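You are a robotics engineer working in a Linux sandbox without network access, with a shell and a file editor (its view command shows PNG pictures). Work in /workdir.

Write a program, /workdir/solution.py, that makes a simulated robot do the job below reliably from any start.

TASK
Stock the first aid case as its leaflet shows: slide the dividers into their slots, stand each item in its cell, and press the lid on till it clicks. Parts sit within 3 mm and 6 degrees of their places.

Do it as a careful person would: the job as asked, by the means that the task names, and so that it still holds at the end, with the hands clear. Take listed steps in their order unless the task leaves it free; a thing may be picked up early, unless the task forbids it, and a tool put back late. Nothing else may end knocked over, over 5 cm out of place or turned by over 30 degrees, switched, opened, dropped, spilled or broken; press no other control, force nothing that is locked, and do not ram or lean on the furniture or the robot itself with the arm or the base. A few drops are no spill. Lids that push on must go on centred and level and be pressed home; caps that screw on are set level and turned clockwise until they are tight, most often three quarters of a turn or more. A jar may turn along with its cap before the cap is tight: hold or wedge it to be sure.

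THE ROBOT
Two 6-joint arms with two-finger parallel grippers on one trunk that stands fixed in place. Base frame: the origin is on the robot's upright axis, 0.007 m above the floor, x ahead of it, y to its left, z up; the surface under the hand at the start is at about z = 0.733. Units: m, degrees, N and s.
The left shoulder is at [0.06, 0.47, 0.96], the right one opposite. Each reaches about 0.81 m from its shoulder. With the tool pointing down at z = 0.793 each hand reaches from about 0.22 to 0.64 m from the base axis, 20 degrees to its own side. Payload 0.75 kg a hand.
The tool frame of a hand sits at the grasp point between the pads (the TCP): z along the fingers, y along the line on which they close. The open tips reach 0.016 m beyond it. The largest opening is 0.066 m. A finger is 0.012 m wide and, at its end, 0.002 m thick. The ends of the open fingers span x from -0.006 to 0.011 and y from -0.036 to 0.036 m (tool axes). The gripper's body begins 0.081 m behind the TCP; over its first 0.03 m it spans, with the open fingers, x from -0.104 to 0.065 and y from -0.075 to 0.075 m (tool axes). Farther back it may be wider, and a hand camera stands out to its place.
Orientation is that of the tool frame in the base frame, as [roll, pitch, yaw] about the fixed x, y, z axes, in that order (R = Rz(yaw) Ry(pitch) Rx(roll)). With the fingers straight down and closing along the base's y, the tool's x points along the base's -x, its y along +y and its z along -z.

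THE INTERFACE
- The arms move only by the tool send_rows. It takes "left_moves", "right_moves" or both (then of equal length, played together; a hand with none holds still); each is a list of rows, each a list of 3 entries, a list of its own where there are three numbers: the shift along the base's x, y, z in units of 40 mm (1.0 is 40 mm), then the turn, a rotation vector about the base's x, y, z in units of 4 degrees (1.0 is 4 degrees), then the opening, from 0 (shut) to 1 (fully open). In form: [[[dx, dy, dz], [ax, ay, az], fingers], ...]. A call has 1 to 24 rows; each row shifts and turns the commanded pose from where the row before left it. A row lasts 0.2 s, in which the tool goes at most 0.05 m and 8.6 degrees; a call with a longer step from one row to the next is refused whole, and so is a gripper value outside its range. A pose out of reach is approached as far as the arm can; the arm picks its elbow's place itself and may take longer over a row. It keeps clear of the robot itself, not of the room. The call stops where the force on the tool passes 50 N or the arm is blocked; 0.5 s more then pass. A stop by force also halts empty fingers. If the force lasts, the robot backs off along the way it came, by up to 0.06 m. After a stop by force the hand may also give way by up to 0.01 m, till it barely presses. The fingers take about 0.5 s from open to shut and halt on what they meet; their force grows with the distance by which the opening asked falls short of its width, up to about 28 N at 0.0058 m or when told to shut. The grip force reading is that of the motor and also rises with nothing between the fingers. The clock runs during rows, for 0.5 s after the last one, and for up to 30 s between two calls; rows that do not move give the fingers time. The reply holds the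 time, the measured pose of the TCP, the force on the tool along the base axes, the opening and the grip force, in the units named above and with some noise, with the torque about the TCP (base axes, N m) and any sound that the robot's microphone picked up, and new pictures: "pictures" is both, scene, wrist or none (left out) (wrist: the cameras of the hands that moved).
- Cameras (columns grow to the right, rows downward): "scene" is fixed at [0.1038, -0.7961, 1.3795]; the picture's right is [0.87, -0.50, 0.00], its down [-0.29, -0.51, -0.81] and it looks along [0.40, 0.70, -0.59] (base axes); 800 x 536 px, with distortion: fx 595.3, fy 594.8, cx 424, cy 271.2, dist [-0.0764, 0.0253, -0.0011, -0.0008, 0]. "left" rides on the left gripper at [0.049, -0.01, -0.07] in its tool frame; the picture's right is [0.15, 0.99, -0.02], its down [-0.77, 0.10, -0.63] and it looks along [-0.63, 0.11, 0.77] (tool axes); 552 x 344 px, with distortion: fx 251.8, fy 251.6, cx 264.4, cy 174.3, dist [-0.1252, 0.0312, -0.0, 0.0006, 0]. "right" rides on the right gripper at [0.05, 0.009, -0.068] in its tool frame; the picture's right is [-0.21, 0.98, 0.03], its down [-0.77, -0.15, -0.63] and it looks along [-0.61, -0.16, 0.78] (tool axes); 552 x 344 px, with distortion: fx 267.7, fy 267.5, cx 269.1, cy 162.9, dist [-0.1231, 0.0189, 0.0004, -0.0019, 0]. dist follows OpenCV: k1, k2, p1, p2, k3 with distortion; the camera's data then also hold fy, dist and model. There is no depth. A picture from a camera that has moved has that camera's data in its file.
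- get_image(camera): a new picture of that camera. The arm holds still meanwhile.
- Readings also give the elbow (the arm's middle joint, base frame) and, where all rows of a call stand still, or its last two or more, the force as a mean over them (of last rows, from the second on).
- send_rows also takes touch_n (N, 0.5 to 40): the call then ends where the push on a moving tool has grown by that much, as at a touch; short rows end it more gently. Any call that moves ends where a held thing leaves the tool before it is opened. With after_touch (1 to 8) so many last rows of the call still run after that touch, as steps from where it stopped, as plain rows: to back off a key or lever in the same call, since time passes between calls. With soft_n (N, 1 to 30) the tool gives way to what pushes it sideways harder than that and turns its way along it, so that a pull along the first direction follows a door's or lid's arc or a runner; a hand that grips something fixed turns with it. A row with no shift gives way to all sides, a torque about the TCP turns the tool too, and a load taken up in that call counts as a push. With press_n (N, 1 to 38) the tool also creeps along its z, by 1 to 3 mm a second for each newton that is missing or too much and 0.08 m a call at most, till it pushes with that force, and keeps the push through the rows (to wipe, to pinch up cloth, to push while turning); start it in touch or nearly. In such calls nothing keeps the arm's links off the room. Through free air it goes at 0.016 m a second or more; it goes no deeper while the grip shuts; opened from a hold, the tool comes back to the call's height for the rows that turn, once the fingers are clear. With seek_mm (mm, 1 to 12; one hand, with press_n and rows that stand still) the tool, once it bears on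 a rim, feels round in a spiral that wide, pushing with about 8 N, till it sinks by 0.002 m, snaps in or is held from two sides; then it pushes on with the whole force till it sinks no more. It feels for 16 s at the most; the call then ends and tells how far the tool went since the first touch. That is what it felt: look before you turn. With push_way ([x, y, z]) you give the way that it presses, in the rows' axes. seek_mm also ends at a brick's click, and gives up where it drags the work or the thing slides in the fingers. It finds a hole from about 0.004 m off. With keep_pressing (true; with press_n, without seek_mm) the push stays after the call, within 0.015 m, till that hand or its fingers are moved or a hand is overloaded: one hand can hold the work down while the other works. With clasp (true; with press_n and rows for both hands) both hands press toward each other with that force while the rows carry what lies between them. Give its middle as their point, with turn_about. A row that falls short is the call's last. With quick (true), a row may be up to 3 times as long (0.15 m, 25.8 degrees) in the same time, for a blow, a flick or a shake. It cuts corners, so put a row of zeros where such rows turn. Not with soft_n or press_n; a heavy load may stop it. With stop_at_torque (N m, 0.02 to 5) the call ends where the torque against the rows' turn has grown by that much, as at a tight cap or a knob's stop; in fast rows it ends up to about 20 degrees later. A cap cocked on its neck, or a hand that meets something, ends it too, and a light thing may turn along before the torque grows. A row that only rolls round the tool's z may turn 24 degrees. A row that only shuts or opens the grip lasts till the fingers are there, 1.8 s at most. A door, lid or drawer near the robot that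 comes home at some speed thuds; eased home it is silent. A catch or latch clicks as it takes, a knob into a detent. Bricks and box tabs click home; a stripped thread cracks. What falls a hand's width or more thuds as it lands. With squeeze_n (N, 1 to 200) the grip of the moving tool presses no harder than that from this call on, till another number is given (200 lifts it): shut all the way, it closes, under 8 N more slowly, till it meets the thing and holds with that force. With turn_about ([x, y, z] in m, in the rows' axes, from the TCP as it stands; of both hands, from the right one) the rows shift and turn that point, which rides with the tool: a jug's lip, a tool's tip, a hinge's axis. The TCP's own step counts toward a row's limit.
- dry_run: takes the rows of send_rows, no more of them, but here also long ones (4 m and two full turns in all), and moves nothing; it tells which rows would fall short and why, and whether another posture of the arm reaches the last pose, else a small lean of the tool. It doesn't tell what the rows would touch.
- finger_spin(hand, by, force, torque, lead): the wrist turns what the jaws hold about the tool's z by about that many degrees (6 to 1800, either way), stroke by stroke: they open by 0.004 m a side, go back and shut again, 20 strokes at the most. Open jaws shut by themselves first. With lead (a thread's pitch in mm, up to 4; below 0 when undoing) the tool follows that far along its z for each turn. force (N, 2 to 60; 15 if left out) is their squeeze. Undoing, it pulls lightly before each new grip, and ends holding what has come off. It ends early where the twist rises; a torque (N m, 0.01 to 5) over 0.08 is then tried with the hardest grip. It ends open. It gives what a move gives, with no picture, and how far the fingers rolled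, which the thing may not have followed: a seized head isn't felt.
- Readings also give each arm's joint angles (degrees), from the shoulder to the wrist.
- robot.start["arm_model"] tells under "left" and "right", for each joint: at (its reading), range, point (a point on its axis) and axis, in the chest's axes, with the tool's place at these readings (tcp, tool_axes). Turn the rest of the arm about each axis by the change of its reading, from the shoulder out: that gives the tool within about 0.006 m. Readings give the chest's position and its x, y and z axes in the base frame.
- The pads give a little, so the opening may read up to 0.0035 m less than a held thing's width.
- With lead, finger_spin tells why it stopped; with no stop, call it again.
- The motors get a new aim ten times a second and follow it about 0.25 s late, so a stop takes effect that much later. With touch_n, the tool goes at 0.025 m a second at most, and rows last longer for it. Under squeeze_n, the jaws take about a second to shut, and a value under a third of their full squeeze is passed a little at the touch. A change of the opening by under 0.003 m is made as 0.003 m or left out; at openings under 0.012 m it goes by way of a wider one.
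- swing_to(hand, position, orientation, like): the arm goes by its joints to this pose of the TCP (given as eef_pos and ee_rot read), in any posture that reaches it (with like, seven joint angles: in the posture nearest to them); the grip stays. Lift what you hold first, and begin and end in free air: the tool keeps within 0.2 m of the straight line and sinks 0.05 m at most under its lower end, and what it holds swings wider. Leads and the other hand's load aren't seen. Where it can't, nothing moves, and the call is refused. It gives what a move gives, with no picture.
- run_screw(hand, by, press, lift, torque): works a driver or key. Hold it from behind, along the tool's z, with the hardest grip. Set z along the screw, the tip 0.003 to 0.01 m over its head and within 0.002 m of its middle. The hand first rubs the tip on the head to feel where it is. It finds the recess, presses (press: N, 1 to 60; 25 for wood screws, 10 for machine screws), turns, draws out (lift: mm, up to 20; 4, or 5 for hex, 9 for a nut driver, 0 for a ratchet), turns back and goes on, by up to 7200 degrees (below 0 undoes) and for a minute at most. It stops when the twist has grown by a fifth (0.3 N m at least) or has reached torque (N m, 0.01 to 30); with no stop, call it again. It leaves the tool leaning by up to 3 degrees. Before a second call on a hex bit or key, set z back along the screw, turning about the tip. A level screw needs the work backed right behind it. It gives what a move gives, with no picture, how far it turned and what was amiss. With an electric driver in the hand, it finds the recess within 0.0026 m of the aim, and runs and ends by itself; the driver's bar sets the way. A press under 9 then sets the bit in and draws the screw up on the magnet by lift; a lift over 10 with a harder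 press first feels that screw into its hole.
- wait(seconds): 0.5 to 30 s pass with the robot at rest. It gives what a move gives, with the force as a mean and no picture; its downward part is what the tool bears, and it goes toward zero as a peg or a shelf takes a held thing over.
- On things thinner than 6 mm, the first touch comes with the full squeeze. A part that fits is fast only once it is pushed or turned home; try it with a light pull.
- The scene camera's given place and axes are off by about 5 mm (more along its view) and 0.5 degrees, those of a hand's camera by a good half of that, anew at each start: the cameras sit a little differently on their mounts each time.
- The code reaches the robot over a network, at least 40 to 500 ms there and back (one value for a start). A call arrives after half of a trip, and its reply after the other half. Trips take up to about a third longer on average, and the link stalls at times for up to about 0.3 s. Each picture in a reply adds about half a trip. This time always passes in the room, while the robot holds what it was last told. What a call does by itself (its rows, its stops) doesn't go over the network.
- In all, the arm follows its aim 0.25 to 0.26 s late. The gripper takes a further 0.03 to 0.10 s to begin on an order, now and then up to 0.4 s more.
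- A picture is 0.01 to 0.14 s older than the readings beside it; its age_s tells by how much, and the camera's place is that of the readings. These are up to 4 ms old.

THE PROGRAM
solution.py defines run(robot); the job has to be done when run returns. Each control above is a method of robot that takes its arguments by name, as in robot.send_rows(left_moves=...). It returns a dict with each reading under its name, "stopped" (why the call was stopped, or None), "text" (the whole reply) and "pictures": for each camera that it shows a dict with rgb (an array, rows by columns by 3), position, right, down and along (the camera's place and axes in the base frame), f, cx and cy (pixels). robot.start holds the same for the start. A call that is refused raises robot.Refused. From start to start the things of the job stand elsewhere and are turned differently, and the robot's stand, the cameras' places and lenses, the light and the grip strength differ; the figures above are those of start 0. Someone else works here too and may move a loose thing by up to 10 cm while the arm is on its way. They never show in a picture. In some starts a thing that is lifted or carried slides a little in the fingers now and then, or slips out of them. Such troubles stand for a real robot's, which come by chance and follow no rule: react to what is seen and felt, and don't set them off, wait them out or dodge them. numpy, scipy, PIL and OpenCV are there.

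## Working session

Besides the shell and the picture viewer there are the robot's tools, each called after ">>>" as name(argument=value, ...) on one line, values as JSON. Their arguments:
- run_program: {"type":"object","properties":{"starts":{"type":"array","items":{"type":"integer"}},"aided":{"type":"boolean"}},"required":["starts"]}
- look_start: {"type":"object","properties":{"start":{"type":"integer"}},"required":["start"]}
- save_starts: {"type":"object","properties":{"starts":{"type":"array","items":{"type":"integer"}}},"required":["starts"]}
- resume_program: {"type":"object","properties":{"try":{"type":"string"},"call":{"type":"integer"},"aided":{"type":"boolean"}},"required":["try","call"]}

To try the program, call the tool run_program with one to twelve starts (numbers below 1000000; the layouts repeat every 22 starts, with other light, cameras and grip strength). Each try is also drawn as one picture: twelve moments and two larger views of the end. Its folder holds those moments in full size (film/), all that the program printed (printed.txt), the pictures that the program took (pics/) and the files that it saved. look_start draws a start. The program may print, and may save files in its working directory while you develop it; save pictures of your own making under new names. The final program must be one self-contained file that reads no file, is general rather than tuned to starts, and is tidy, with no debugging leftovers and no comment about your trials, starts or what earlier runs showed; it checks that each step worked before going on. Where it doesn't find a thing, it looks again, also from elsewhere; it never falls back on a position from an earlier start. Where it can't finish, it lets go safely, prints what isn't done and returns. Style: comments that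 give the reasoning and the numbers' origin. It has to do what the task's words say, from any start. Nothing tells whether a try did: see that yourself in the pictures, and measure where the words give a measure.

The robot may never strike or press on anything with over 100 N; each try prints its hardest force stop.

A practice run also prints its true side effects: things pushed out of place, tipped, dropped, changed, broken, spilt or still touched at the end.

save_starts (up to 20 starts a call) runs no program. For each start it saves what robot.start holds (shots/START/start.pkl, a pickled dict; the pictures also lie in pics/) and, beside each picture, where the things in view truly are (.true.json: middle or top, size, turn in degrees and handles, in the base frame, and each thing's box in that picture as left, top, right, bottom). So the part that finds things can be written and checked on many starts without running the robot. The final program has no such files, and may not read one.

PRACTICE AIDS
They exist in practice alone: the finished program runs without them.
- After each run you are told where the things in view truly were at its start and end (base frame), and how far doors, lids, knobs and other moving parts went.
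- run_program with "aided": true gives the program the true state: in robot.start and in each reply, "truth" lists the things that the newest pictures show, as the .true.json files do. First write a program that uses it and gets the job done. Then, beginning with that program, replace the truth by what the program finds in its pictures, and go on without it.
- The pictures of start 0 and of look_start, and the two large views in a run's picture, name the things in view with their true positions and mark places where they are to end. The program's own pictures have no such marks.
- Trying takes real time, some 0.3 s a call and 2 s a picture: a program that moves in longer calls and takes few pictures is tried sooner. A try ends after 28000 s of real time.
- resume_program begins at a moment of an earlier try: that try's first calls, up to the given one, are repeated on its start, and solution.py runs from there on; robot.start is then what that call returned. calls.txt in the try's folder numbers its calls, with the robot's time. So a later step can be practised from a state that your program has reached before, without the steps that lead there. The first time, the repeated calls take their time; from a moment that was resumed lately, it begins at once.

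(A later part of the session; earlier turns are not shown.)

```bash
cd /workdir && cat src/60_job.py
```

```text
# ----------------------------------------------------------------------------
# The job
# ----------------------------------------------------------------------------

IN_HAND = np.array([3 * MM, 0.4 * MM, 3 * MM, 2 * DEG, 4 * DEG, 1.5 * DEG])     # about the fingers' ends
IN_SEAT = np.diag([3 * MM, 3 * MM, 0.7 * MM, 1 * DEG, 1 * DEG, 3 * DEG])


class Job(Bench):
    def __init__(self, robot):
        super().__init__(robot)
        self.tries = collections.Counter()      # for each seat
        self.stations = {}                      # where the case was left for each arm's stage of the work
        self.origin = None                      # of the part that was taken last

    def bring_case(self):
        """Slides the case to where the next stage is easy: the dividers, or the items and the lid."""
        seats = [seat for seat in self.empty_seats if seat.kind is DIVIDER] or self.empty_seats
        tasks = [(self.left if seat.kind in ITEMS else self.right, seat) for seat in seats]
        last = self.stations.get(seats[0].kind is DIVIDER)
        if last is not None and np.abs(carry(last, FOOT) - carry(self.case.frame, FOOT)).max() < 0.02:
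            return
        # A touch on their tray topples the dividers, so it is given a wider berth.
        berth = self.trays[0].at(pose((0, 7 * MM * (seats[0].kind is DIVIDER), 0)) @ self.trays[0].frame)
        outside = [thing for thing in self.loose if self.case.distance([thing.place])[0] > 0.01]
        obstacles = Terrain(0, [*self.trays, berth, *self.leaflet, *outside])
        for _ in range(5):
            station = plan_station(self.case, tasks, obstacles, self.borders)
            way = [] if station is None else plan_slide(self.case.frame, station, obstacles)
            if way: note('station', brief(station), 'room', obstacles.room(np.array([self.case.frame, *way]), FOOT) / MM)  #DEV
            terrain = self.terrain(without=self.case)
            while way and np.isinf((move := plan_move(self.free_arms, self.case, way[-1], terrain)).cost):
                del way[-2:]
            if not way:
                break
            self.slide_case(move, way)
            self.find_case()
            note('   now', brief(self.case.frame))  #DEV
        self.stations[seats[0].kind is DIVIDER] = self.case.frame

    def slide_case(self, move, way):
        """The case twists in the fingers and the arm trails, so each leg starts from a new sighting."""
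        arm, grip = move.arm, inverse(self.case.frame) @ move.origin @ move.grip
        note('slide', arm.side, brief(self.case.frame), brief(way[-1]), 'grip', grip[:3, 3] / MM, 'cost %.1f' % move.cost)  #DEV
        arm.opening = move.opening
        self.travel(arm, raised(self.case.frame @ grip, 0.05), pictures='wrist', squeeze_n=CASE.squeeze)
        seen = self.sight_case(arm.view())
        if seen is None:
            return
        tool = seen @ grip
        arm.move(raised(tool, 0.025), pace=0.012)
        if arm.feel(tool):
            arm.grip(CASE.squeeze)
            note('   gap', arm.gap)  #DEV
            for goal in way + way[-1:]:
                tool = goal @ inverse(raised(self.case.frame, goal[2, 3] - self.tracker.table)) @ tool
                if arm.gap < 2 * MM or not arm.chain.reaches(tool):
                    break
                moved = arm.move(tool, pace=0.008, free=False, stride=5 * MM, pictures='wrist')
                self.tracker.doubt(4 * MM, 3 * DEG, arm.tool @ inverse(grip))
                if self.sight_case(arm.view()) is None or not moved or arm.miss(tool).max() > 0.015:
                    break
                grip = inverse(self.case.frame) @ arm.tool
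                note('   leg', mmdeg(step_to(goal, self.case.frame))[[0, 1, 5]], mmdeg(step_to(tool, arm.tool)))  #DEV
            arm.relax()
            arm.release()
        self.tracker.doubt(0.01, 5 * DEG)
        arm.move(raised(arm.tool, 0.045), pace=0.015)

    def choose(self, seat):
        """The next move that brings the handiest part of its kind toward the seat."""
        goal = self.case.frame @ seat.frame
        moves = [plan_move(self.arms, thing, goal, self.terrain(thing))
                 for thing in self.loose if thing.kind is seat.kind]
        if not moves:
            raise Stuck(f'the {seat.name} is not to be found')
        move = min(moves, key=lambda move: move.cost)
        if move.cost > 13:      # more than two easy moves would cost
            others = [*self.hiders(move.thing), *self.leaflet]
            places = itertools.islice(free_places(self.tracker.table, self.trays, others, self.borders), 8)
            stops = [upright(*place, yaw * DEG) @ rest
                     for place in places for yaw in range(0, 360, 45) for rest in move.thing.rests]
            room = Terrain(0, others).room(np.reshape(stops, (-1, 4, 4)), skin_of(move.thing.solids, 10 * MM))
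            move = plan_move(self.arms, move.thing, goal, self.terrain(move.thing), np.array(stops)[room > 8 * MM])
        if np.isinf(move.cost):
            self.loose.remove(move.thing)
            raise Mishap(f'no grip takes the {seat.name} to its place')
        return move

    def sight_loose(self, thing, view):
        fit = best_fit(thing, [view], self.hiders(), NUDGED)
        show('before', fit)  #DEV
        note('   shift', mmdeg(step_to(thing.frame, fit.thing.frame)))  #DEV
        if not fit.confirmed:
            raise Mishap(f'the {thing.name} is not where it was')
        return fit.thing

    def take(self, move):
        """Picks the part up, after a look at it past the fingers and another from just above it."""
        arm, thing = move.arm, move.thing
        grip, tool = inverse(thing.frame) @ move.origin @ move.grip, move.origin @ move.grip
        note('take', thing.name, arm.side, brief(move.origin), 'cost %.1f' % (move.cost - 3), 'tip', carry(move.grip, TIP) / MM, 'axis', move.grip[:3, 2] * 100)  #DEV
        rise = carry(thing.frame, thing.corners)[:, 2].max() - carry(tool, TIP)[2] + 8 * MM
        arm.opening = OPEN
        aside = np.sign(arm.mount[1, 3]) * (OPEN - move.opening) / 2
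        terrain, skin = self.terrain(), arm.skin(OPEN)
        peeks = [raised(tool @ pose((30 * MM, aside, -back * MM)), up * MM)
                 for up in range(0, 100, 10) for back in (60, 90)]
        peek = next((peek for peek in peeks if terrain.clearance(peek, skin)[0] > 0.01), peeks[-1])
        self.travel(arm, peek, pictures='wrist', squeeze_n=CASE.squeeze)
        self.loose.remove(thing)
        thing = self.sight_loose(thing, arm.view())
        tool, arm.opening = thing.frame @ grip, move.opening
        arm.move(raised(tool, max(rise + 16 * MM, arm.tool[2, 3] - tool[2, 3])), pace=0.02)
        arm.move(raised(tool, rise), pace=0.012, pictures='wrist')
        tool = self.sight_loose(thing, arm.view()).frame @ grip
        arm.settle(raised(tool, rise), 2 * MM, 4 * MM)
        if not arm.feel(tool):
            raise Mishap(f'the fingers met something at the {thing.name}')
        arm.settle(tool, 2 * MM)
        # A divider that is snatched or lifted briskly jolts its tray, and the others fall.
        delicate = thing.kind is DIVIDER
        for squeeze in [5] * delicate + [thing.squeeze]:
            arm.grip(squeeze)
        note('   gap %.1f' % (arm.gap / MM), arm.reply[arm.side + '_gripper_force'])  #DEV
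        if not 0.4 * move.width < arm.gap < move.width + 6 * MM:
            raise Mishap(f'the fingers missed the {thing.name}')
        self.origin, arm.clamp = tool @ inverse(move.grip), arm.gap
        arm.held = thing.kind.squeezed.at(pose((inverse(arm.tool) @ tool)[:3, 3] * [1, 0, 1]) @ inverse(move.grip))
        arm.bear(thing.weight)
        if delicate:
            arm.move(raised(arm.tool, 0.014), pace=0.004, stride=2 * MM)
        arm.move(raised(tool, 0.04), pace=0.012)
        if thing.kind is LID:
            arm.draw_in()

    def sight_held(self, view):
        """Measures how the part sits in the fingers, where it may have slid or swung."""
        arm, axes = view.arm, view.tool[:3, :3]
        guess = arm.held.at(view.tool @ arm.held.frame)
        freedom = linalg.block_diag(axes, axes)
        freedom[:3, 3:] = np.cross(axes.T, guess.place - carry(view.tool, TIP)).T
        freedom *= IN_HAND * (0.15 if guess.soft else 1)       # a dent varies more than the grip does
        fit = best_fit(guess, [view], self.hiders(), freedom)
        if fit.support < 0.6 and not guess.soft:
            swings = [view.tool @ pose(TIP + (0, 0, z * MM), (0, turn * DEG, 0)) @ pose(-TIP) @ arm.held.frame
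                      for turn in range(-30, 31, 10) for z in (0, 8)]
            wide = max((best_fit(guess.at(swing), [view], self.hiders(), 1.5 * freedom) for swing in swings),
                       key=lambda fit: fit.merit)
            fit = wide if wide.merit > fit.merit + 0.1 else fit
        show('held', fit)  #DEV
        note('   in hand', mmdeg(step_to(np.eye(4), inverse(guess.frame) @ fit.thing.frame)))  #DEV
        if fit.confirmed:
            arm.held = arm.held.at(inverse(view.tool) @ fit.thing.frame)

    def vantage(self, arm, tool):
        """A pose near this one, turned alike, from which much of the case shows past the hand and its load."""
        steps = np.linspace(-1, 1, 7) * (0.09 + arm.held.size[1] * 0.6)
        shifts = np.array(list(itertools.product(steps, steps, (0.012, 0.05))))
        tools = np.array([pose(shift) @ tool for shift in shifts])
        usable = (arm.chain.slack(tools) > 0) & (self.terrain().clearance(tools, arm.skin(arm.gap)) > 0.01)
        view, best = copy.copy(arm.last_view), (np.inf, raised(tool, 0.012))
        view.gap = arm.gap
        for cost, tool in sorted(zip(np.sum((shifts[usable] / 0.15) ** 2, 1), tools[usable]), key=lambda entry: entry[0]):
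            if cost + 0.2 < best[0]:
                view.refresh(tool)
                outline = Outline(view, self.case, [*self.hiders(self.case), arm.held.sign.at(tool @ arm.held.frame)])
                best = min(best, (cost + 150 / (outline.count + 1), tool), key=lambda entry: entry[0])
        return best[1]

    def hover(self, arm, seat, target):
        """Brings the held part to the target over its seat, and returns the case's pose as seen from there."""
        for attempt in range(4):
            self.travel(arm, self.vantage(arm, self.case.frame @ target @ inverse(arm.held.frame)), pictures='wrist')
            self.sight_held(arm.view())
            case = self.sight_case(arm.last_view)
            if case is None and attempt % 2 == 0:       # the other hand has a free view
                self.find_case()
                self.bring_case()
                continue
            case = self.case.frame if case is None else case
            tool = raised(case @ seat @ inverse(arm.held.frame), 8 * MM)
            if not (arm.chain.reaches(tool) and self.terrain().clearance(tool, arm.skin(arm.gap, load=False))):
                break
            self.travel(arm, case @ target @ inverse(arm.held.frame), pace=0.02, pictures='wrist')
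            if (case := self.sight_both(arm.view(), case)) is not None:
                return case
        raise Mishap(f'the {arm.held.name} cannot be put in as it is held')

    def sight_both(self, view, case):
        """Refines the case's pose by what little shows of it; None if it or the held part has shifted."""
        arm, before = view.arm, view.arm.held
        self.sight_held(view)
        part = arm.held.sign.at(view.tool @ arm.held.frame)
        fit = best_fit(CASE.at(case), [view], [*self.tracker.contents(case), part], 0.3 * JOLTED)
        show('near', fit)  #DEV
        compare(part, fit.thing.frame)  #DEV
        if np.linalg.norm(arm.held.middle - before.middle) > 4 * MM or fit.support < 0.35 and fit.count > 60:
            note('SHIFTED')  #DEV
            arm.held = before
            return None
        return fit.thing.frame if fit.support > 0.5 and fit.count > 40 else case

    def slide_in(self, arm, seat):
        """A divider has 0.6 mm of play lengthwise and no lead-in, which is less than the arm errs.

        So it goes in by one corner, is drawn against that end of the slot, and is then set level.
        """
        def tilted(end, angle, inward, upward):
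            corner = np.array([0, end * DIVIDER.size[1] / 2, 0])
            shift = np.array([0, end * (0.65 - inward), RIM - FLOOR + upward]) * MM
            return seat @ pose(corner + shift, (-end * angle * DEG, 0, 0)) @ pose(-corner)

        def ease(end):
            """The corner on the camera's side goes first, unless the other is easier to reach."""
            slack = arm.chain.slack(self.case.frame @ tilted(end, 8, 0, 0) @ inverse(arm.held.frame))
            return min(slack, 0), end * arm.held.frame[0, 1]

        def sunk():
            return RIM * MM - carry(inverse(case) @ arm.tool @ arm.held.frame, DIVIDER.corners)[:, 2].min()

        for inward in (2.7, 4, 1.5, 2.7, 5):
            end = max((1, -1), key=ease)
            case = self.hover(arm, seat, tilted(end, 8, inward, 9))
            tools = [case @ tilted(end, *step) @ inverse(arm.held.frame) for step in (
                (8, inward, 4), (8, inward, -9), (7, inward - 4, -12), (0, inward - 4.5, -16), (0, 0, -31))]
            arm.move(tools[0], pace=0.01)
            arm.settle(tools[0], 1.5 * MM, 4 * MM)
            arm.move(tools[1], pace=0.006, free=False)
            note('   corner %.1f' % (sunk() / MM), mmdeg(step_to(tools[1], arm.tool)))  #DEV
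            if sunk() > 3 * MM:
                arm.move(*tools[2:4], pace=0.004, free=False)
                note('   half %.1f' % (sunk() / MM), mmdeg(step_to(tools[3], arm.tool)))  #DEV
                if sunk() > 9 * MM:
                    arm.move(tools[4], pace=0.008, free=False)
                    note('   down %.1f' % (sunk() / MM), mmdeg(step_to(tools[4], arm.tool)))  #DEV
                    return
            arm.move(raised(arm.tool, sunk() + 15 * MM), pace=0.008, free=False)
        raise Mishap('the divider does not go into its slot')

    def stand_in(self, arm, seat):
        """Lowers the item in stages from above its neighbours, with a last look when it is in its cell.

        It is taken right to the floor, as a bottle that falls by only 2 mm rocks out of place.
        """
        for _ in range(3):
            case = self.hover(arm, seat, raised(seat, 80 * MM))
            tool = case @ seat @ inverse(arm.held.frame)
            arm.move(raised(tool, 76 * MM), pace=0.012)
            stages = (54, 'none'), (35, 'none'), (15, 'wrist')
            if all(arm.feel(raised(tool, height * MM), pictures=pictures) for height, pictures in stages):
                if (case := self.sight_both(arm.view(), case)) is not None:
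                    down = raised(case @ seat @ inverse(arm.held.frame), -2 * MM)
                    arm.feel(down, pace=0.006)
                    arm.settle(down, 1.1 * MM, 3 * MM, free=False)
                    if arm.miss(down)[1] < 9 * MM:
                        return
            arm.move(raised(tool, 90 * MM), pace=0.012, free=False)
        raise Mishap(f'the {arm.held.name} does not go into its cell')

    def put_on(self, arm, seat):
        """The lid fits as closely, so it is hooked over one corner, drawn against it and set level.

        That corner goes down by half of the 9 mm from the rim to the flange, lest it catch outside the flange.
        """
        def tilted(share, outward, upward):
            corner, shift = np.array([0.128, 0.067, 0]), np.array([outward, outward, upward]) * MM
            return seat @ pose(corner + shift, share * DEG * np.array([-3, 1.6, 0])) @ pose(-corner)

        arm.heard = ''
        for outward, height in ((2.2, 4), (3.5, 4), (1.2, 2), (2.2, 5.5)):
            case = self.hover(arm, seat, raised(seat, 62 * MM))
            high, round_items, over, hooked, *rest = (case @ tilted(*step) @ inverse(arm.held.frame) for step in (
                (0, 0, 57), (0, 0, 34), (1, outward, 14), (1, outward, height),
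                (1, -2, height - 1), (0, -1.5, -1), (0, 0, -4)))
            arm.move(high, pace=0.012)
            if arm.feel(round_items) and arm.feel(over):
                arm.settle(over, 1.5 * MM, 2 * MM)
                arm.feel(hooked, pace=0.005)
                arm.settle(hooked, 1.5 * MM, 2.5 * MM, free=False)
                for tool in rest:
                    note('   lid', mmdeg(step_to(np.eye(4), inverse(case @ seat) @ arm.tool @ arm.held.frame)), arm.force)  #DEV
                    arm.feel(tool, pace=0.005)
                note('   lid', mmdeg(step_to(np.eye(4), inverse(case @ seat) @ arm.tool @ arm.held.frame)), arm.force)  #DEV
                if np.all(arm.miss(rest[-1]) < (6 * MM, 11 * MM)):      # its edge is past the rim
                    arm.press((12, 22, 29, 34, 38, 41, 44), until=lambda: arm.clicked)
            if arm.clicked:
                return
            note('LID FAILED')  #DEV
            arm.move(high, pace=0.008, free=False)
        raise Mishap('the lid does not click home')

    def set_down(self, arm, frame):
        """Puts the held part down at this pose on the table."""
        note('SET DOWN', brief(frame))  #DEV
        self.travel(arm, raised(frame, 0.04) @ inverse(arm.held.frame), pictures='wrist')
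        self.sight_held(arm.view())
        for height in (0.015, -0.001):
            arm.feel(raised(frame, height) @ inverse(arm.held.frame), pace=0.006)
        self.loose.append(self.let_go(arm).at(frame))

    @staticmethod
    def let_go(arm):
        part = arm.held
        arm.release()
        arm.move(raised(arm.tool, 0.04), pace=0.01)
        return part

    def inspect(self, arm, seats, distance):
        """Checks that the parts sit well, by more views where in doubt. Those that don't are loose again."""
        views, fits = [], {}
        place = carry(self.case.frame, np.mean([seat.middle for seat in seats], 0))
        for view in self.looks(arm, place, distance, ((25, 30, -30), (15, -45, 15), (35, 0, 30))):
            if (case := self.sight_case(view)) is None:
                self.find_case()
                continue
            view.refresh(inverse(case) @ view.tool)
            views.append(view)
            for seat in seats:
                others = [CASE.at(np.eye(4)), *(part for other, part in self.seated.items() if other is not seat)]
                fits[seat] = best_fit(self.seated[seat], views, others, IN_SEAT)
                show('after', fits[seat])  #DEV
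                note('   SEAT', seat.name, mmdeg(np.r_[fits[seat].thing.middle - seat.middle, step_to(self.seated[seat].frame, fits[seat].thing.frame)[3:]]), 's%.2f c%.2f' % (fits[seat].support, fits[seat].colouring))  #DEV
                compare(fits[seat].thing.at(case @ fits[seat].thing.frame), case)  #DEV
            seats = [seat for seat in seats if not (fits[seat].confirmed and self.sits_well(fits[seat].thing, seat))]
            if not seats:
                return
        for seat in filter(fits.get, seats):
            if fits[seat].confirmed or fits[seat].quality < 0.2:
                note('UNSEATED', seat.name)  #DEV
                del self.seated[seat]
            if fits[seat].confirmed:
                self.loose.append(fits[seat].thing.at(self.case.frame @ fits[seat].thing.frame))

    def sits_well(self, part, seat):
        """The task allows 3 mm and 6 degrees; the cameras err by 0.5 mm, and by 2 mm on a dented roll."""
        allowed = min(2.1 + 0.2 * self.tries[seat], 3) + 1.5 * part.soft
        turn = wrap(yaw_of(part.frame), np.pi) if len(part.turns) == 2 else 0
        return np.linalg.norm(part.middle - seat.middle) < allowed * MM and np.hypot(tilt_of(part.frame), turn) < 5 * DEG

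    def stock(self, seat):
        """Moves one part to the seat or toward it."""
        self.search(self.at_work[0].tool[:3, 3])
        self.unseen = []
        self.bring_case()
        if seat.kind is LID:
            self.inspect(self.left, [other for other in self.seated if other.kind in ITEMS], 0.28)
            if self.empty_seats != [seat]:
                return
        move = self.choose(seat)
        target = inverse(self.case.frame) @ move.goal
        move.arm.tried += [move.origin @ move.grip, move.goal @ move.grip]
        self.take(move)
        if move.last:
            {DIVIDER: self.slide_in, LID: self.put_on}.get(seat.kind, self.stand_in)(move.arm, target)
            self.seated[seat] = self.let_go(move.arm).at(target)
            if seat.kind is not LID:
                self.inspect(move.arm, [seat], 0.2)
        else:
            self.set_down(move.arm, move.goal)

    def free_hands(self):
        """Puts back what a hand holds, and lifts the fingers clear."""
        for arm in self.arms:
            if arm.held:
                self.set_down(arm, self.origin)
            elif arm.tool[2, 3] < self.tracker.table + 0.11:
                self.let_go(arm)

    def work(self):
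        if self.seats: self.survey = bool  #DEV
        self.survey()
        while self.empty_seats:
            checkpoint(self)  #DEV
            seat = self.empty_seats[0]
            self.tries[seat] += 1
            if self.tries[seat] > 10:
                raise Stuck(f'the {seat.name} would not go into its place')
            if self.tries[seat] == 1:
                self.left.tried, self.right.tried = [], []
            if self.tries[seat] % 3 == 0:       # another place for the case may help
                self.stations.clear()
            try:
                self.free_hands()
                self.stock(seat)
            except Mishap as mishap:
                note('MISHAP', mishap)  #DEV
                print(f'Trying again, as {mishap}.')


def run(robot):
    job = Job(robot)
    job = restore(job, robot)  #DEV
    try:
        job.work()
        print('The case is stocked and its lid has clicked home.')
    except Stuck as trouble:
        left = ', '.join(seat.name for seat in job.empty_seats) or 'everything'
        print(f'Not done, as {trouble}. Still to be put in place: {left}.')
        with contextlib.suppress(Stuck):
            job.free_hands()
    for arm in list(job.at_work):
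        with contextlib.suppress(Stuck):
            job.park(arm)
```

```bash
cd /workdir && cat src/15_models.py src/40_case.py tail_dev.py; cat ed.py sm.py ev.py lg.sh
```

```text
# ----------------------------------------------------------------------------
# The hand and the kit. Sizes are in mm, as measured on them with the hands' cameras.
# Each part's origin is in the middle of its foot.
# ----------------------------------------------------------------------------

DOWN = np.diag([-1.0, 1.0, -1.0])       # fingers down, the hand's camera toward the robot
TIP = np.array([3.5, 0, 16]) * MM       # the middle of the fingers' ends, in the tool's frame
# The gripper's rail, motor and spare bracket, each with some 4 mm added for safety.
HAND = (block('hidden', span(76), span(158), (-115, -77)), block('hidden', span(68), span(76), (-230, -115)),
        block('hidden', (-108, -34), span(52), (-144, -86)))
CAMERA = (block('hidden', span(28), span(26), (-24, 2)),)      # in its own frame
DECK = Thing('deck', [block('hidden', (0, 180), span(1400), (0, 835))], np.eye(4))      # that the arms stand on


def hand_pose(place, heading, lean=0.0, sideways=0.0):
    """The tool pointing down, its tip swung by `lean` toward `heading`; it closes across that."""
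    turn = pose(turn=(0, 0, heading)) @ pose(turn=(sideways, 0, 0)) @ pose(turn=(0, -lean, 0))
    return pose(place, turn[:3, :3] @ DOWN)


def lean_of(tools):
    return np.arctan2(-tools[..., 2, 0], -tools[..., 2, 2])


@functools.lru_cache(maxsize=None)
def make_fingers(gap):
    """In the tool's frame. The fingers are wedges, and only their tips close on each other."""
    wedge = [(x, y, 16) for x in (-1.3, 8.4) for y in (0, 2.2)]
    wedge += [(x, y, -40) for x in (-21.1, 19.9) for y in (5.4, 25.8)]
    root = [(x, y, -40) for x in (-21.1, 21) for y in (5.4, 26)]
    root += [(x, y, z) for x in (-27, 29) for y in (6, 29) for z in (-47, -81)]
    return Thing('fingers', [Solid(colour, [(x, side * (gap / 2 + y), z) for x, y, z in corners])
                             for side in (-1, 1) for colour, corners in (('finger', wedge), ('hidden', root))])


PLAY = 11 * MM      # by which the fingers are wider apart than what they go round


class Part(Thing):
    """A thing to be handled, with all poses of the tool (`grips`, in its frame) that can hold it.

    A hold is the place that the fingers' ends pass by `depth`, the hand's heading (degrees), the
    width there, and how much less it is liked than the best. The hand may lean in each, also
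    `sideways`. `turns` are the rotations that leave the part looking the same, and `falls` the
    axes about which it can topple. It is held with `squeeze` newtons at most, and weighs about `weight`.
    """

    def __init__(self, name, solids, holds, sideways=(0,), depth=0, turns=2, falls='', squeeze=200, weight=0.3):
        super().__init__(name, solids)
        self.kind = self.squeezed = self
        self.squeeze, self.weight = squeeze, weight
        self.turns = np.array([upright(0, 0, 0, 2 * np.pi * k / turns) for k in range(turns)])
        self.rests = [np.eye(4)]
        for axis in falls:
            turn = pose(turn=np.eye(3)['xy'.index(axis)] * 90 * DEG)
            corners = carry(turn, self.corners)
            self.rests.append(pose(-corners.min(0) - np.ptp(corners, axis=0) * [0.5, 0.5, 0]) @ turn)
        ways = np.array([(*place, *rest, lean, side) for place, *rest in holds
                         for lean in range(-140, 141, 5) for side in sideways])
        self.grips = np.array([hand_pose(way[:3] * MM, *way[[3, 6, 7]] * DEG) for way in ways])
        self.grips = self.grips @ pose(depth * MM * UP - TIP)
        self.widths, self.drawbacks = ways[:, 4] * MM, ways[:, 5]
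        # Fingers that lean sideways need more room on their way down.
        self.openings = self.widths + PLAY + 3 * depth * MM * np.abs(ways[:, 7] * DEG)
        self.plain = (ways[:, 5] == 0) & np.isin(ways[:, 6], (0, 15, 25, 35, 40, 45, 50)) & (ways[:, 7] % 10 == 0)

    @property
    def soft(self):
        return self.kind.squeezed is not self.kind


PITCH, UNITS = 25, 10           # each row of the case is ten units long, with slots between them
ROW = 35.1                      # from the spine's middle to a row's
FLOOR, RIM = 6, 36              # heights in the case
FAR, NEAR = 1, -1               # the rows; the near one lies along the wall with the label


def make_case():
    """x runs to the right and y away from the label; grey ribs with chamfers form the slots."""
    length, width = 249.6, 128.2    # inside
    solids = [block('white', span(length), span(width), (2.6, FLOOR))]
    holds = [((side * 128.3, y, 21), 90, 7, 1.5) for side in (-1, 1) for y in (-45, -25, 25)]       # end walls
    for k in range(UNITS):
        left, right = (k - UNITS / 2) * PITCH + np.array([1.85, PITCH - 1.85])
        profile = [(x, z) for x in (left, right) for z in (FLOOR, RIM - 3)]
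        profile += [(left + 1.6, RIM), (right - 1.6, RIM)]
        for ys in (span(20), (width / 2 - 4.4, width / 2), (-width / 2, 4.4 - width / 2)):
            solids.append(Solid('rib', [(x, y, z) for y in ys for x, z in profile]))
        if k:
            solids.append(block('white', (left - 5.3, left + 1.6), span(12.2), (FLOOR, RIM)))
        holds.append((((left + right) / 2, 0, 18), 0, 20, abs(k - 4.5) / 4))                    # spine
    for side in (-1, 1):
        for out, zs in ((np.array([0, 2.5]), (2.6, RIM)), (np.array([2.5, 7]), (26.6, 27.2))):  # wall, flange
            solids.append(block('white', span(length + 2 * out[1]), side * (width / 2 + out), zs))
            solids.append(block('white', side * (length / 2 + out), span(width + 2 * out[0]), zs))
    return Part('case', solids, holds)


def carton(name, colour, length, height):
    """Held above the case's rim and its own middle, gently enough for card; a thin one also by its faces."""
    holds = [((0, 0, 37), 0, 43.6, 0), ((0, 0, height - 12), 0, 43.6, 0.4)]
    holds += [((0, 0, 49), 90, length, 0.6)] * (length < 20)
    solids = [block(shade, span(length), span(43.6), np.multiply(zs, height))
              for shade, zs in ((colour, (0.3, 1)), ('label', (0.1, 0.3)), (colour, (0, 0.1)))]
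    return Part(name, solids, holds, (-15, -7, 0, 7, 15), falls='xy', squeeze=5)


def round_item(name, colour, width, band, top, *cap, squeeze=7):
    """The label has a white `band` between these heights; `top` gives the body's upper rings."""
    solids = [drum(colour, (width, band[1]), *top), drum('label', (width, band[0]), (width, band[1])),
              drum(colour, (width - 8 * bool(cap), 0), (width - 3 * bool(cap), band[0])), *cap]
    holds = [((0, 0, 37), 0, width, 0), ((0, 0, 43), 0, width, 0.4)]
    return Part(name, solids, holds, turns=24, falls='y', squeeze=squeeze)


def make_bandage():
    """The roll is so soft that even the lightest grip leaves it oval above its label."""
    roll = round_item('elastic bandage', 'beige', 41.6, (20.3, 34.8), [(41.6, 55)], squeeze=1.1)
    top = drum('beige', (32, 34.8), (32, 55)).corners / MM
    roll.squeezed = copy.copy(roll)
    Thing.__init__(roll.squeezed, roll.name, [Solid('beige', [*top - (6, 0, 0), *top + (6, 0, 0)]), *roll.solids[1:]])
    return roll


def make_tray(xs, ys):
    return Thing('tray', [block('white', xs, ys, (6, 8))])


CASE = make_case()
DIVIDER = Part('divider', [block('orange', span(2.9), span(57), (0, 28.6)),
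                           block('orange', span(2.9), span(25.4), (28.6, 43.7))],
               [((0, 0, 30), 90, 2.9, 0), ((0, 0, 36), 90, 2.9, 0.4), ((0, 0, 37), 0, 25.4, 4)],
               falls='y', weight=0.05)
ITEMS = [
    carton('exam glove box', 'purple', 65.6, 62),
    carton('gauze pad box', 'green', 65.6, 58),
    carton('bandage strip box', 'red', 16.7, 66),
    carton('alcohol wipe box', 'yellow', 16.7, 60),
    round_item('burn gel jar', 'pink', 42.3, (6, 14), [(42.3, 40), (41, 42)], drum('pink', (41.8, 42), (41.8, 55.7))),
    round_item('cotton ball jar', 'grey', 42.3, (6, 14), [(42.3, 41), (41, 43)], drum('grey', (41.8, 43), (41.8, 55.7))),
    make_bandage(),
    round_item('cold spray can', 'teal', 40, (6.5, 16.8), [(40, 49), (37, 53)], drum('teal', (38, 53), (38, 72.2))),
    round_item('eye wash bottle', 'blue', 39.6, (5.5, 15.6), [(39.6, 45.6), (33.6, 50.2)],
               drum('blue', (25.6, 50.2), (25.6, 67.9))),
    round_item('iodine bottle', 'brown', 38.6, (6.1, 16.3), [(38.6, 46.8), (34, 52.6)],
               drum('black', (23.7, 52.6), (23.7, 69.9))),
]
LID = Part('lid', [block('green', span(99), span(15), (75.5, 85))]
           + [block('green', (side * 38.7, side * 49.5), span(15), (58.3, 75.5)) for side in (-1, 1)]
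           + [block('clear', span(262.4), span(140), (0, 58.3))],
           [((0, 0, 80), 0, 15, 0)], range(-30, 31, 10), depth=12, weight=2.5)
LID.sign = Thing('lid', LID.solids[:3])
LID_SEAT = pose((0, 0, 27 * MM))     # on the case's flange
TRAY_FLOOR = 4 * MM
TRAYS = {'left': make_tray(span(284), span(254)), 'right': make_tray(span(290), span(318))}     # roughly

SHEET = pose(turn=(60 * DEG, 0, 0))     # the leaflet leans back; y runs up the sheet
PANEL = SHEET @ pose((134.5 * MM, 64.3 * MM, 0))     # its drawing of the stocked case from above
PANEL_SCALE = 0.464
LEAFLET = Thing('leaflet', [Solid(colour, carry(SHEET, list(itertools.product(*sides)))) for colour, *sides in (
    ('white', span(421.4), (0, 301), (-1, 0)), ('rib', (73.3, 195.8), (31.4, 97.2), (0, 0.1)))])
LEAFLET.sign = Thing('leaflet', [block('white', span(421), (0, 24), (0, 6))])
# Till they have been seen, things may stand anywhere round the case, and the leaflet behind it.
UNSEEN = Thing('unseen', [block('hidden', span(1400), span(700), (0, 95)),
                          Solid('hidden', [(x, y, z) for x in span(560) for y, z in ((100, 0), (250, 270), (400, 0))])])
# The items' colours in print, over the mean red, green and blue of the whole drawing.
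INKS = {'purple': (1.14, 0.99, 1.31), 'green': (0.92, 1.20, 0.96), 'red': (1.26, 0.76, 0.69),
        'yellow': (1.33, 1.25, 0.70), 'pink': (1.36, 1.05, 1.21), 'grey': (0.99, 1.00, 1.04),
        'beige': (0.94, 0.88, 0.78), 'teal': (0.61, 1.09, 1.14), 'blue': (0.62, 0.82, 1.14),
        'brown': (0.77, 0.70, 0.67)}


# ----------------------------------------------------------------------------
# The case, which also serves as the target that both arms are calibrated on
# ----------------------------------------------------------------------------

JOLTED = np.diag([5 * MM, 5 * MM, 4 * MM, 0.8 * DEG, 0.8 * DEG, 2 * DEG])


class CaseTracker:
    """Where the case is, and the zeros of the twelve joints that make all views of it agree.

    The case stands level, so it also gives the true vertical and the table's height.
    """

    def __init__(self, arms):
        self.arms = arms
        self.seated = {}        # for each seat that is filled, the part as it sits in the case
        zeros = np.tile([1, 1, 1.2, 2.2, 2.2, 2.2], 2) * DEG
        self.estimate = Estimate(np.r_[np.zeros(12), 0.5, 0.08, 0.74, -90 * DEG], np.r_[zeros, 1, 1, 8 * MM, 1])
        self.publish()

    @property
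    def table(self):
        return self.estimate.mean[14]

    def publish(self):
        self.case = CASE.at(upright(*self.estimate.mean[12:]))
        for arm, zeros in zip(self.arms, self.estimate.mean[:12].reshape(2, 6)):
            arm.zeros = zeros.copy()

    def doubt(self, shift, turn, frame=None):
        """The case may have been moved by so much, from where it was or from this pose."""
        if frame is not None:
            self.estimate.mean[[12, 13, 15]] = *frame[:2, 3], yaw_of(frame)
        self.estimate.loosen(slice(12, 16), [shift, shift, 0, turn])
        self.publish()

    def contents(self, frame):
        return [part.at(frame @ part.frame) for part in self.seated.values()]

    def fit(self, view, frame, others, reaches=(3, 2)):
        return Fit(CASE.at(frame), [view], [*others, *self.contents(frame)], ANYHOW, reaches)

    def match(self, view, frame, others, margin=0.005):
        """The best fit near this pose. The ribs repeat, so one unit to either side is tried too."""
        frame = best_fit(CASE.at(frame), [view], [*others, *self.contents(frame)], JOLTED).thing.frame
        fit = self.fit(view, frame, others)
        while True:
            beside = [self.fit(view, fit.thing.frame @ pose((side * PITCH * MM, 0, 0)), others) for side in (-1, 1)]
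            best = max(beside, key=lambda fit: fit.quality)
            if best.quality < fit.quality + margin:
                return fit
            fit = best

    def search(self, view, half_width, others):
        """The best fits so far around; an arm not yet calibrated sees the case higher or lower."""
        scan, yaws = Scan([view], self.case.place, half_width), yaw_of(self.case.frame) + np.arange(-60, 61, 3) * DEG
        guesses = [guess.frame for height in self.table + np.array([-14, 0, 14]) * MM
                   for guess in scan.candidates(CASE.at(pose((0, 0, height))), yaws, 3)]
        fits = sorted((self.fit(view, guess, others, (6, 4, 2)) for guess in guesses),
                      key=lambda fit: fit.quality * fit.count ** 0.5)
        return [self.match(view, fit.thing.frame, others) for fit in fits[-2:] if fit.count > 80]

    def absorb(self, view, fit):
        """Takes in a sighting, unless it has the case off the table or tilted."""
        tool, jacobian = view.arm.chain.forward(view.angles + view.arm.zeros)
        lever = np.eye(6)
        lever[:3, 3:] = np.cross(np.eye(3), fit.thing.place - tool[:3, 3]).T
        terms = np.zeros((6, 16))
        first = 6 * self.arms.index(view.arm)
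        terms[:, first:first + 6] = -lever @ jacobian
        terms[[0, 1, 2, 5], [12, 13, 14, 15]] = 1
        noise = fit.covariance + lever @ np.diag(spread(0.5 * MM, 0.15 * DEG) ** 2) @ lever.T
        miss = step_to(self.case.frame, fit.thing.frame)
        note('   surprise %.1f' % self.estimate.surprise(terms, miss, noise))  #DEV
        if self.estimate.surprise(terms, miss, noise) > 6:      # it has been moved
            self.doubt(0.05, 20 * DEG)
        if self.estimate.surprise(terms, miss, noise) > 14:
            return False
        self.estimate.update(terms, miss, noise)
        self.publish()
        view.refresh()
        return True


# ---- development only ----
import os, pickle, time, traceback
np.set_printoptions(precision=1, suppress=True, linewidth=220)
class Dev:
    calls = 0; shots = 0; log = None; truth = {}; t = 0; pics = 0; fits = []
def note(*a):
    Dev.log = Dev.log or open('log.txt', 'w')
    print('%3d' % Dev.calls, *a, file=Dev.log, flush=True)
def brief(F):
    return '(%.1f %.1f %.1f y%.1f t%.1f)' % (*F[:3, 3] / MM, yaw_of(F) / DEG, tilt_of(F) / DEG)
def mmdeg(step):
    return step / spread(MM, DEG)
def overlay(view, things, others=()):
    im = cv2.resize(view.raw[..., ::-1].copy(), None, fx=1.5, fy=1.5, interpolation=cv2.INTER_CUBIC)
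    for t in things:
        o = Outline(view, t, [x for x in [*things, *others] if x is not t])
        for u in (o.pixels if o.count else []): cv2.circle(im, tuple(np.round((u + .5) * 1.5 - .5).astype(int).tolist()), 1, (0, 255, 0) if t.colour in ('orange', 'red', 'pink') else (0, 0, 255), -1)
    return im
def show(tag, fit, save=True):
    note('   fit', tag, brief(fit.thing.frame), 's%.2f c%.2f n%d' % (fit.support, fit.colouring, fit.count))
    for v in fit.views:
        if not hasattr(v, 'png'): v.png = cv2.imencode('.png', v.raw)[1]
    Dev.fits.append(dict(call=Dev.calls, tag=tag, name=fit.thing.name, frame=fit.thing.frame, guess=fit.guess, support=fit.support, others=[(t.name, t.frame) for t in fit.others], truth=Dev.truth,
        views=[dict(png=v.png, side=v.arm.side, white=v.arm.white, mount=v.arm.mount, tool=v.tool, gap=v.gap, focal=v.focal, centre=v.centre, distortion=v.distortion) for v in fit.views]))
    if save:
        for v in fit.views[-2:]:
            Dev.shots += 1; cv2.imwrite('d%03d_%03d_%s.jpg' % (Dev.calls, Dev.shots, tag.split()[0]), overlay(v, [fit.thing], fit.others))
def show_all(views, things):
    for v in views:
        Dev.shots += 1; cv2.imwrite('d%03d_%03d_all.jpg' % (Dev.calls, Dev.shots), overlay(v, things))
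class Saver(pickle.Pickler):
    def persistent_id(self, o):
        if isinstance(o, Tap): return 'robot'
        if isinstance(o, type) and globals().get(o.__name__) is o: return o.__name__
        return SHARED.get(id(o))
SHARED = {id(getattr(p, k) if k else p): (i, k) for i, p in enumerate([CASE, DIVIDER, LID, *ITEMS, ITEMS[6].squeezed]) for k in ('', 'solids', 'grips', 'widths', 'drawbacks')}
SAME = lambda part: part
def checkpoint(job):
    note('CHECKPOINT', len(job.empty_seats), 'cpu %.0f' % time.process_time())
    Saver(open('state%d.pkl' % Dev.calls, 'wb')).dump(job)
    if len(job.empty_seats) <= STOP_AT: raise Stuck('stop')
STOP_AT = int(open('/workdir/stop_at.txt').read())
def restore(job, robot):
    if robot.start['t'] < .5: return job
    import glob
    for folder, call in (l.split() for l in open('/workdir/resume.txt')):
        class Loader(pickle.Unpickler):
            def persistent_load(self, k):
                if k == 'robot': return robot
                if isinstance(k, str): return globals()[k]
                p = [CASE, DIVIDER, LID, *ITEMS, ITEMS[6].squeezed][k[0]]
                return getattr(p, k[1]) if k[1] else p
        old = Loader(open(f'/workdir/runs/{folder}/state{call}.pkl', 'rb')).load()
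        if all(np.linalg.norm(a.reading[:3, 3] - b.reading[:3, 3]) < .004 for a, b in zip(old.arms, job.arms)):
            Dev.calls = int(call); note('restored', folder, call); return old
    raise RuntimeError('no state')
def truth_report():
    T = Dev.truth; c = [t for t in T if t['name'] == 'first aid case']
    if not c: return
    F = upright(*c[0]['centre'][:2], c[0]['foot_top_z'][0], c[0]['yaw'] * DEG); s = ''
    for t in T:
        p = carry(inverse(F), t['centre']) / MM
        if t is not c[0] and abs(p[0]) < 135 and abs(p[1]) < 75: s += ' %s%s/%s' % (t['name'][:3], p.round().astype(int), t.get('tilt'))
    note('   truth', brief(F), s)
def compare(thing, seen):
    T = Dev.truth; c = [t for t in T if t['name'] == 'first aid case']
    mine = carry(inverse(seen), thing.middle) / MM; rel = inverse(seen) @ thing.frame
    if not c: return
    F = upright(*c[0]['centre'][:2], c[0]['foot_top_z'][0], c[0]['yaw'] * DEG)
    if abs(wrap(yaw_of(F) - yaw_of(seen))) > 2: F = F @ upright(0, 0, 0, np.pi)
    t = min((t for t in T if t is not c[0]), key=lambda t: np.linalg.norm(carry(inverse(F), t['centre']) / MM - mine), default=None)
    if t: note('   truth', t['name'], carry(inverse(F), t['centre']) / MM, 'tilt', t.get('tilt'), 'yaw %.0f' % wrap(t.get('yaw', 0) - yaw_of(F) / DEG, 180), 'mine', mine, 'tilt %.1f yaw %.1f' % (tilt_of(rel) / DEG, wrap(yaw_of(rel) / DEG, 180)))
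class Tap:
    def __init__(self, robot):
        self.robot, self.start, self.Refused, self.replies = robot, robot.start, robot.Refused, []
    def __getattr__(self, name):
        def call(**k):
            r = getattr(self.robot, name)(**k); Dev.calls += 1
            c = dict(r); c['pictures'] = {n: {**p, 'rgb': cv2.imencode('.png', np.asarray(p['rgb']))[1]} for n, p in (r.get('pictures') or {}).items()}
            self.replies.append((name, k, c))
            if r.get('stopped'): note('STOPPED', r['stopped'])
            extra = [l for l in r.get('text', '').split('\n') if not l.startswith(('t:', 'left', 'right', 'chest', 'truth', 'stops so far', 'stopped in'))]
            if extra: note('TEXT', ' / '.join(extra)[:300])
            if 'truth' in r and r['truth']: Dev.truth = r['truth']
            return r
        return call
plain_run = run
def run(robot):
    tap = Tap(robot)
    try:
        plain_run(tap)
    except Exception:
        note(traceback.format_exc()); print(traceback.format_exc()[-600:])
    if type(robot).__name__ != 'Replay':
        pickle.dump((robot.start, tap.replies), open('replies.pkl', 'wb')); pickle.dump(Dev.fits, open('fits.pkl', 'wb'))
    print('calls', Dev.calls, 'cpu %.0f' % time.process_time())
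def sub(path, old, new):
    s = open(path).read(); assert s.count(old) == 1, (path, old[:50], s.count(old)); open(path, 'w').write(s.replace(old, new))
def between(path, a, b, new):
    s = open(path).read(); i = s.index(a); j = s.index(b, i + 1) if b else len(s); open(path, 'w').write(s[:i] + new + s[j:])
"""sm.py RUN [-v]: anomalies in tries' logs"""
import sys, re, glob, math, numpy as np
verbose = '-v' in sys.argv
for pat in (a for a in sys.argv[1:] if a != '-v'):
  for f in sorted(glob.glob(f'/workdir/runs/{pat}*/log.txt'), key=lambda f: int(f.split('start')[1].split('/')[0])):
    print('==', f.split('/')[-2]); what = prev = ''
    for l in open(f):
        w = l.split(); t = re.sub(r'\s+', ' ', l.strip()).replace('[ ', '[')
        if len(w) < 2: continue
        k = w[1]; odd = False
        if k == 'take':
            m = re.match(r'(\d+) take (.*) (left|right) .* cost (\S+) .*axis \[(.*)\]', t)
            what = '%s %s c%s L%.0f' % (m[2][:9], m[3][0], m[4], math.degrees(math.acos(min(1, -float(m[5].split()[2]) / 100))))
        elif k == 'fit' and w[2] in ('before', 'held'): odd = float(w[-3][1:]) < .5; t = ' '.join(w[:3] + w[-3:])
        elif k == 'in' and w[2] == 'hand':
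            v = np.abs(np.array(t[t.index('[') + 1:t.index(']')].split(), float)); odd = v[:3].max() > 4 or v[3:].max() > 5; t = t[:t.index(']')]
        elif k == 'shift': v = np.abs(np.array(t[t.index('[') + 1:t.index(']')].split(), float)); odd = v[:2].max() > 7
        elif k == 'corner': odd = float(w[2]) < 3
        elif k == 'half': odd = float(w[2]) < 9
        elif k == 'SEAT':
            v = np.abs(np.array(t[t.index('[') + 1:t.index(']')].split(), float)); odd = np.linalg.norm(v[:3]) > 2.3 and w[2] != prev; prev = w[2] if odd else prev
        elif k == 'surprise': odd = float(w[2]) > 6; t = ' '.join(w[:3])
        else: odd = k.isupper() and k != 'CHECKPOINT' or k == 'missing' and w[2] != '[]' or 'Error' in l
        if odd: print('  %s | %s' % (t[:150], what))
"""ev.py FOLDER: things that moved by themselves, and slips in the hand (aided tries)"""
import sys, pickle, glob, numpy as np
from scipy.optimize import linear_sum_assignment as lsa
from scipy.spatial.transform import Rotation
def inhand(t, r, s): return Rotation.from_euler('xyz', r[s + '_ee_rot'], degrees=True).inv().apply(np.subtract(t['centre'], r[s + '_eef_pos']))
mm = lambda v: str((np.array(v) * 1000).round().astype(int).tolist()).replace(' ', '')
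for fo in (f.split('/')[-1] for a in sys.argv[1:] for f in sorted(glob.glob('/workdir/runs/' + a + '*' * ('start' not in a)))):
    start, R = pickle.load(open(f'/workdir/runs/{fo}/replies.pkl', 'rb')); last = start['truth']; prev = start; out = []
    for i, (_, k, r) in enumerate(R, 1):
        T = r.get('truth') or last; case = [t for t in T + last if t['name'] == 'first aid case'][:1]
        gripped = lambda t, d: [s for s in ('left', 'right') if r[s + '_finger_gap'] < .05 and np.linalg.norm(inhand(t, r, s)) < d]
        sliding = case and any(abs(r[s + '_finger_gap'] - .0198) < .002 or abs(r[s + '_finger_gap'] - .003) < .002 and r[s + '_eef_pos'][2] - case[0]['centre'][2] < .024 for s in gripped(case[0], .16))
        for name in {t['name'] for t in T}:
            A, B = ([t for t in X if t['name'] == name] for X in (last, T))
            if not A or len(A) != len(B): continue
            D = np.array([[np.linalg.norm(np.subtract(a['centre'], b['centre'])) for b in B] for a in A])
            for a, b in zip(*lsa(D ** .5)):
                held = [s for s in gripped(B[b], .04) if np.linalg.norm(inhand(A[a], prev, s)) < .04]
                incase = case and name != 'first aid case' and np.linalg.norm(np.subtract(A[a]['centre'], case[0]['centre'])) < .135 and abs(A[a]['centre'][2] - B[b]['centre'][2]) < .003
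                if held and not sliding:
                    d = inhand(B[b], r, held[0]) - inhand(A[a], prev, held[0])
                    if np.linalg.norm(d) > .003 + .04 * D[a, b]: out.append('%d %s slides %s' % (i, name[:12], mm(d)))
                elif D[a, b] > .006 and not incase and not (sliding and name == 'first aid case'): out.append('%d %s %s->%s t%s' % (i, name[:12], mm(A[a]['centre']), mm(B[b]['centre']), B[b].get('tilt')))
        last, prev = T, r
    print(fo, '; '.join(out[:14]))
#!/bin/sh
# lg.sh FOLDER from to
awk -v a=$2 -v b=$3 '$1>=a && $1<=b' /workdir/runs/$1/log.txt | grep -v "TEXT stops so far" | tr -s ' ' | cut -c1-${4:-130}
```

```bash
cd /workdir && ls runs | tail -8 && cat jt.py && python3 jt.py 030_start71 406 414 2>&1 | tail -30 && ./lg.sh 030_start71 404 414 && python3 ev.py 030_start71
```

```text
026_start62
027_start62
028_start62
029_start62
030_start12
030_start62
030_start71
030_start72
"""jt.py FOLDER from to: per call the rows' sum, the joints and force"""
import sys,pickle,numpy as np
st,R=pickle.load(open(f'/workdir/runs/{sys.argv[1]}/replies.pkl','rb'))
for i,(n,k,r) in list(enumerate(R,1))[int(sys.argv[2])-1:int(sys.argv[3])]:
    s='left' if 'left_moves' in k else 'right'; rows=k.get(s+'_moves',[])
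    print(i,s[0],'%.1f'%r['t'],len(rows),(np.sum([x[0] for x in rows],0)*40).round().astype(int),(np.array(r[s+'_eef_pos'])*1000).round().astype(int),np.round(r[s+'_joint angles']).astype(int),np.round(r[s+'_force']).astype(int),round(r[s+'_finger_gap']*1000,1),r.get('heard') or '')
406 l 969.0 5 [  1   0 -19] [454 -72 840] [ 50  57   0  45  16  51 -27] [ 2 -2  4] 23.7 
407 l 970.7 5 [  1   0 -20] [454 -72 820] [ 50  58   0  46  17  49 -27] [ 0 -2  4] 23.7 
408 l 972.8 6 [  2   2 -17] [454 -70 799] [ 50  59   0  50  18  44 -29] [ 4 -5  3] 23.7 
409 l 978.5 1 [0 0 0] [454 -71 799] [ 50  59   0  50  19  44 -29] [-5  5  2] 45.4 
410 l 980.6 7 [ 2 -3 63] [449 -66 808] [ 50  58   0  48  17  49 -28] [ 20 -24 -18] 52.6 
411 l 983.8 12 [-65  44 -11] [391 -30 856] [ 60  53   0  45 -13  75   0] [ 1 -2  4] 65.8 
412 l 987.7 14 [33  4 39] [424 -24 875] [44 55  0 42 33 76 21] [ 18 -16  -2] 65.8 
413 l 989.4 3 [ -3  -1 -16] [424 -26 875] [44 56  0 41 33 76 22] [-6  6  1] 65.8 
414 l 995.1 22 [-126  505  176] [ 297  474 1053] [ -4  -9   0 104   3 107  -2] [ 2  0 -5] 65.8 
405 feel [ 0.5 -0.1 0.2 -0.1 -0.1 -0. ]
406 feel [ 0.8 -0.5 0.8 -0.1 -0.2 -0.3]
407 feel [ 0.5 -0.6 0.8 -0.2 -0.1 -0.2]
407 fit held (446.6 -81.3 764.1 y-72.5 t1.1) s0.51 c0.72 n84
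407 in hand [-0.8 -0. 0.3 -0. 1.4 -0. ]
407 fit near (449.5 24.1 741.3 y-72.3 t0.3) s0.41 c0.84 n72
407 truth elastic bandage [100.2 -34.7 50. ] tilt None yaw 72 mine [100.2 -34.6 50.3] tilt 1.2 yaw -0.3
408 feel [ 0.3 0.1 -2.5 0.1 -0.1 -0. ]
408 weight 0.15
410 LAG 22 [ 2.5 -3.7 32. -2.2 -1.7 0.2] [-50.1 69.6 36.8 -17.4 48.6 27.6]
411 fit case (443.3 26.5 741.1 y-75.7 t0.4) s0.64 c0.92 n214
411 surprise 4.6
411 fit after (99.6 -30.7 5.8 y-0.8 t0.5) s0.56 c0.90 n116
411 SEAT elastic bandage [-0.5 4.2 -0.2 0.4 -0.3 -0.8] s0.56 c0.90
411 truth elastic bandage [100.1 -32. 33. ] tilt None yaw 75 mine [ 99.5 -30.9 33.3] tilt 0.5 yaw -0.8
412 fit case (443.1 27.0 741.4 y-75.5 t0.6) s0.68 c0.88 n294
412 surprise 1.2
412 fit after (101.3 -31.0 5.3 y-0.9 t0.9) s0.54 c0.91 n216
412 SEAT elastic bandage [ 0.9 4.1 -0.7 -0.2 -0.9 -0.9] s0.54 c0.91
412 truth elastic bandage [100.1 -32. 33. ] tilt None yaw 75 mine [100.9 -31. 32.8] tilt 0.9 yaw -0.9
413 fit case (443.0 26.7 741.4 y-75.5 t0.5) s0.68 c0.91 n293
413 surprise 1.0
413 fit after (100.8 -31.0 5.0 y-0.5 t0.6) s0.54 c0.91 n335
413 SEAT elastic bandage [ 0.5 4.3 -1. -0.4 -0.5 -0.5] s0.54 c0.91
413 truth elastic bandage [100.1 -32. 33. ] tilt None yaw 75 mine [100.5 -30.8 32.5] tilt 0.6 yaw -0.5
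413 UNSEATED elastic bandage
413 CHECKPOINT 2 cpu 74
413 take elastic bandage right (438.0 -78.5 746.6 y74.0 t0.6) cost 1.2 tip [ 0. 0. 37.] axis [ 17.4 0. -98.5]
030_start71 34 first aid ca [589,-19,760]->[577,-16,760] t0; 35 first aid ca [577,-16,760]->[564,-15,760] t0; 36 first aid ca [564,-15,760]->[557,-20,760] t0; 37 first aid ca [557,-20,760]->[548,-19,760] t0; 38 first aid ca [548,-19,760]->[531,-17,760] t0; 39 first aid ca [531,-17,760]->[516,-16,760] t0; 40 first aid ca [516,-16,760]->[505,-16,760] t0; 41 first aid ca [505,-16,760]->[491,-18,760] t0; 74 case divider [361,-253,768]->[477,40,770] t0; 119 case divider slides [2,0,3]; 213 exam glove b slides [-3,-1,-3]; 410 first aid ca [452,26,760]->[446,29,760] t0; 441 iodine bottl slides [-1,-1,-4]; 514 burn gel jar slides [-2,1,-3]
```

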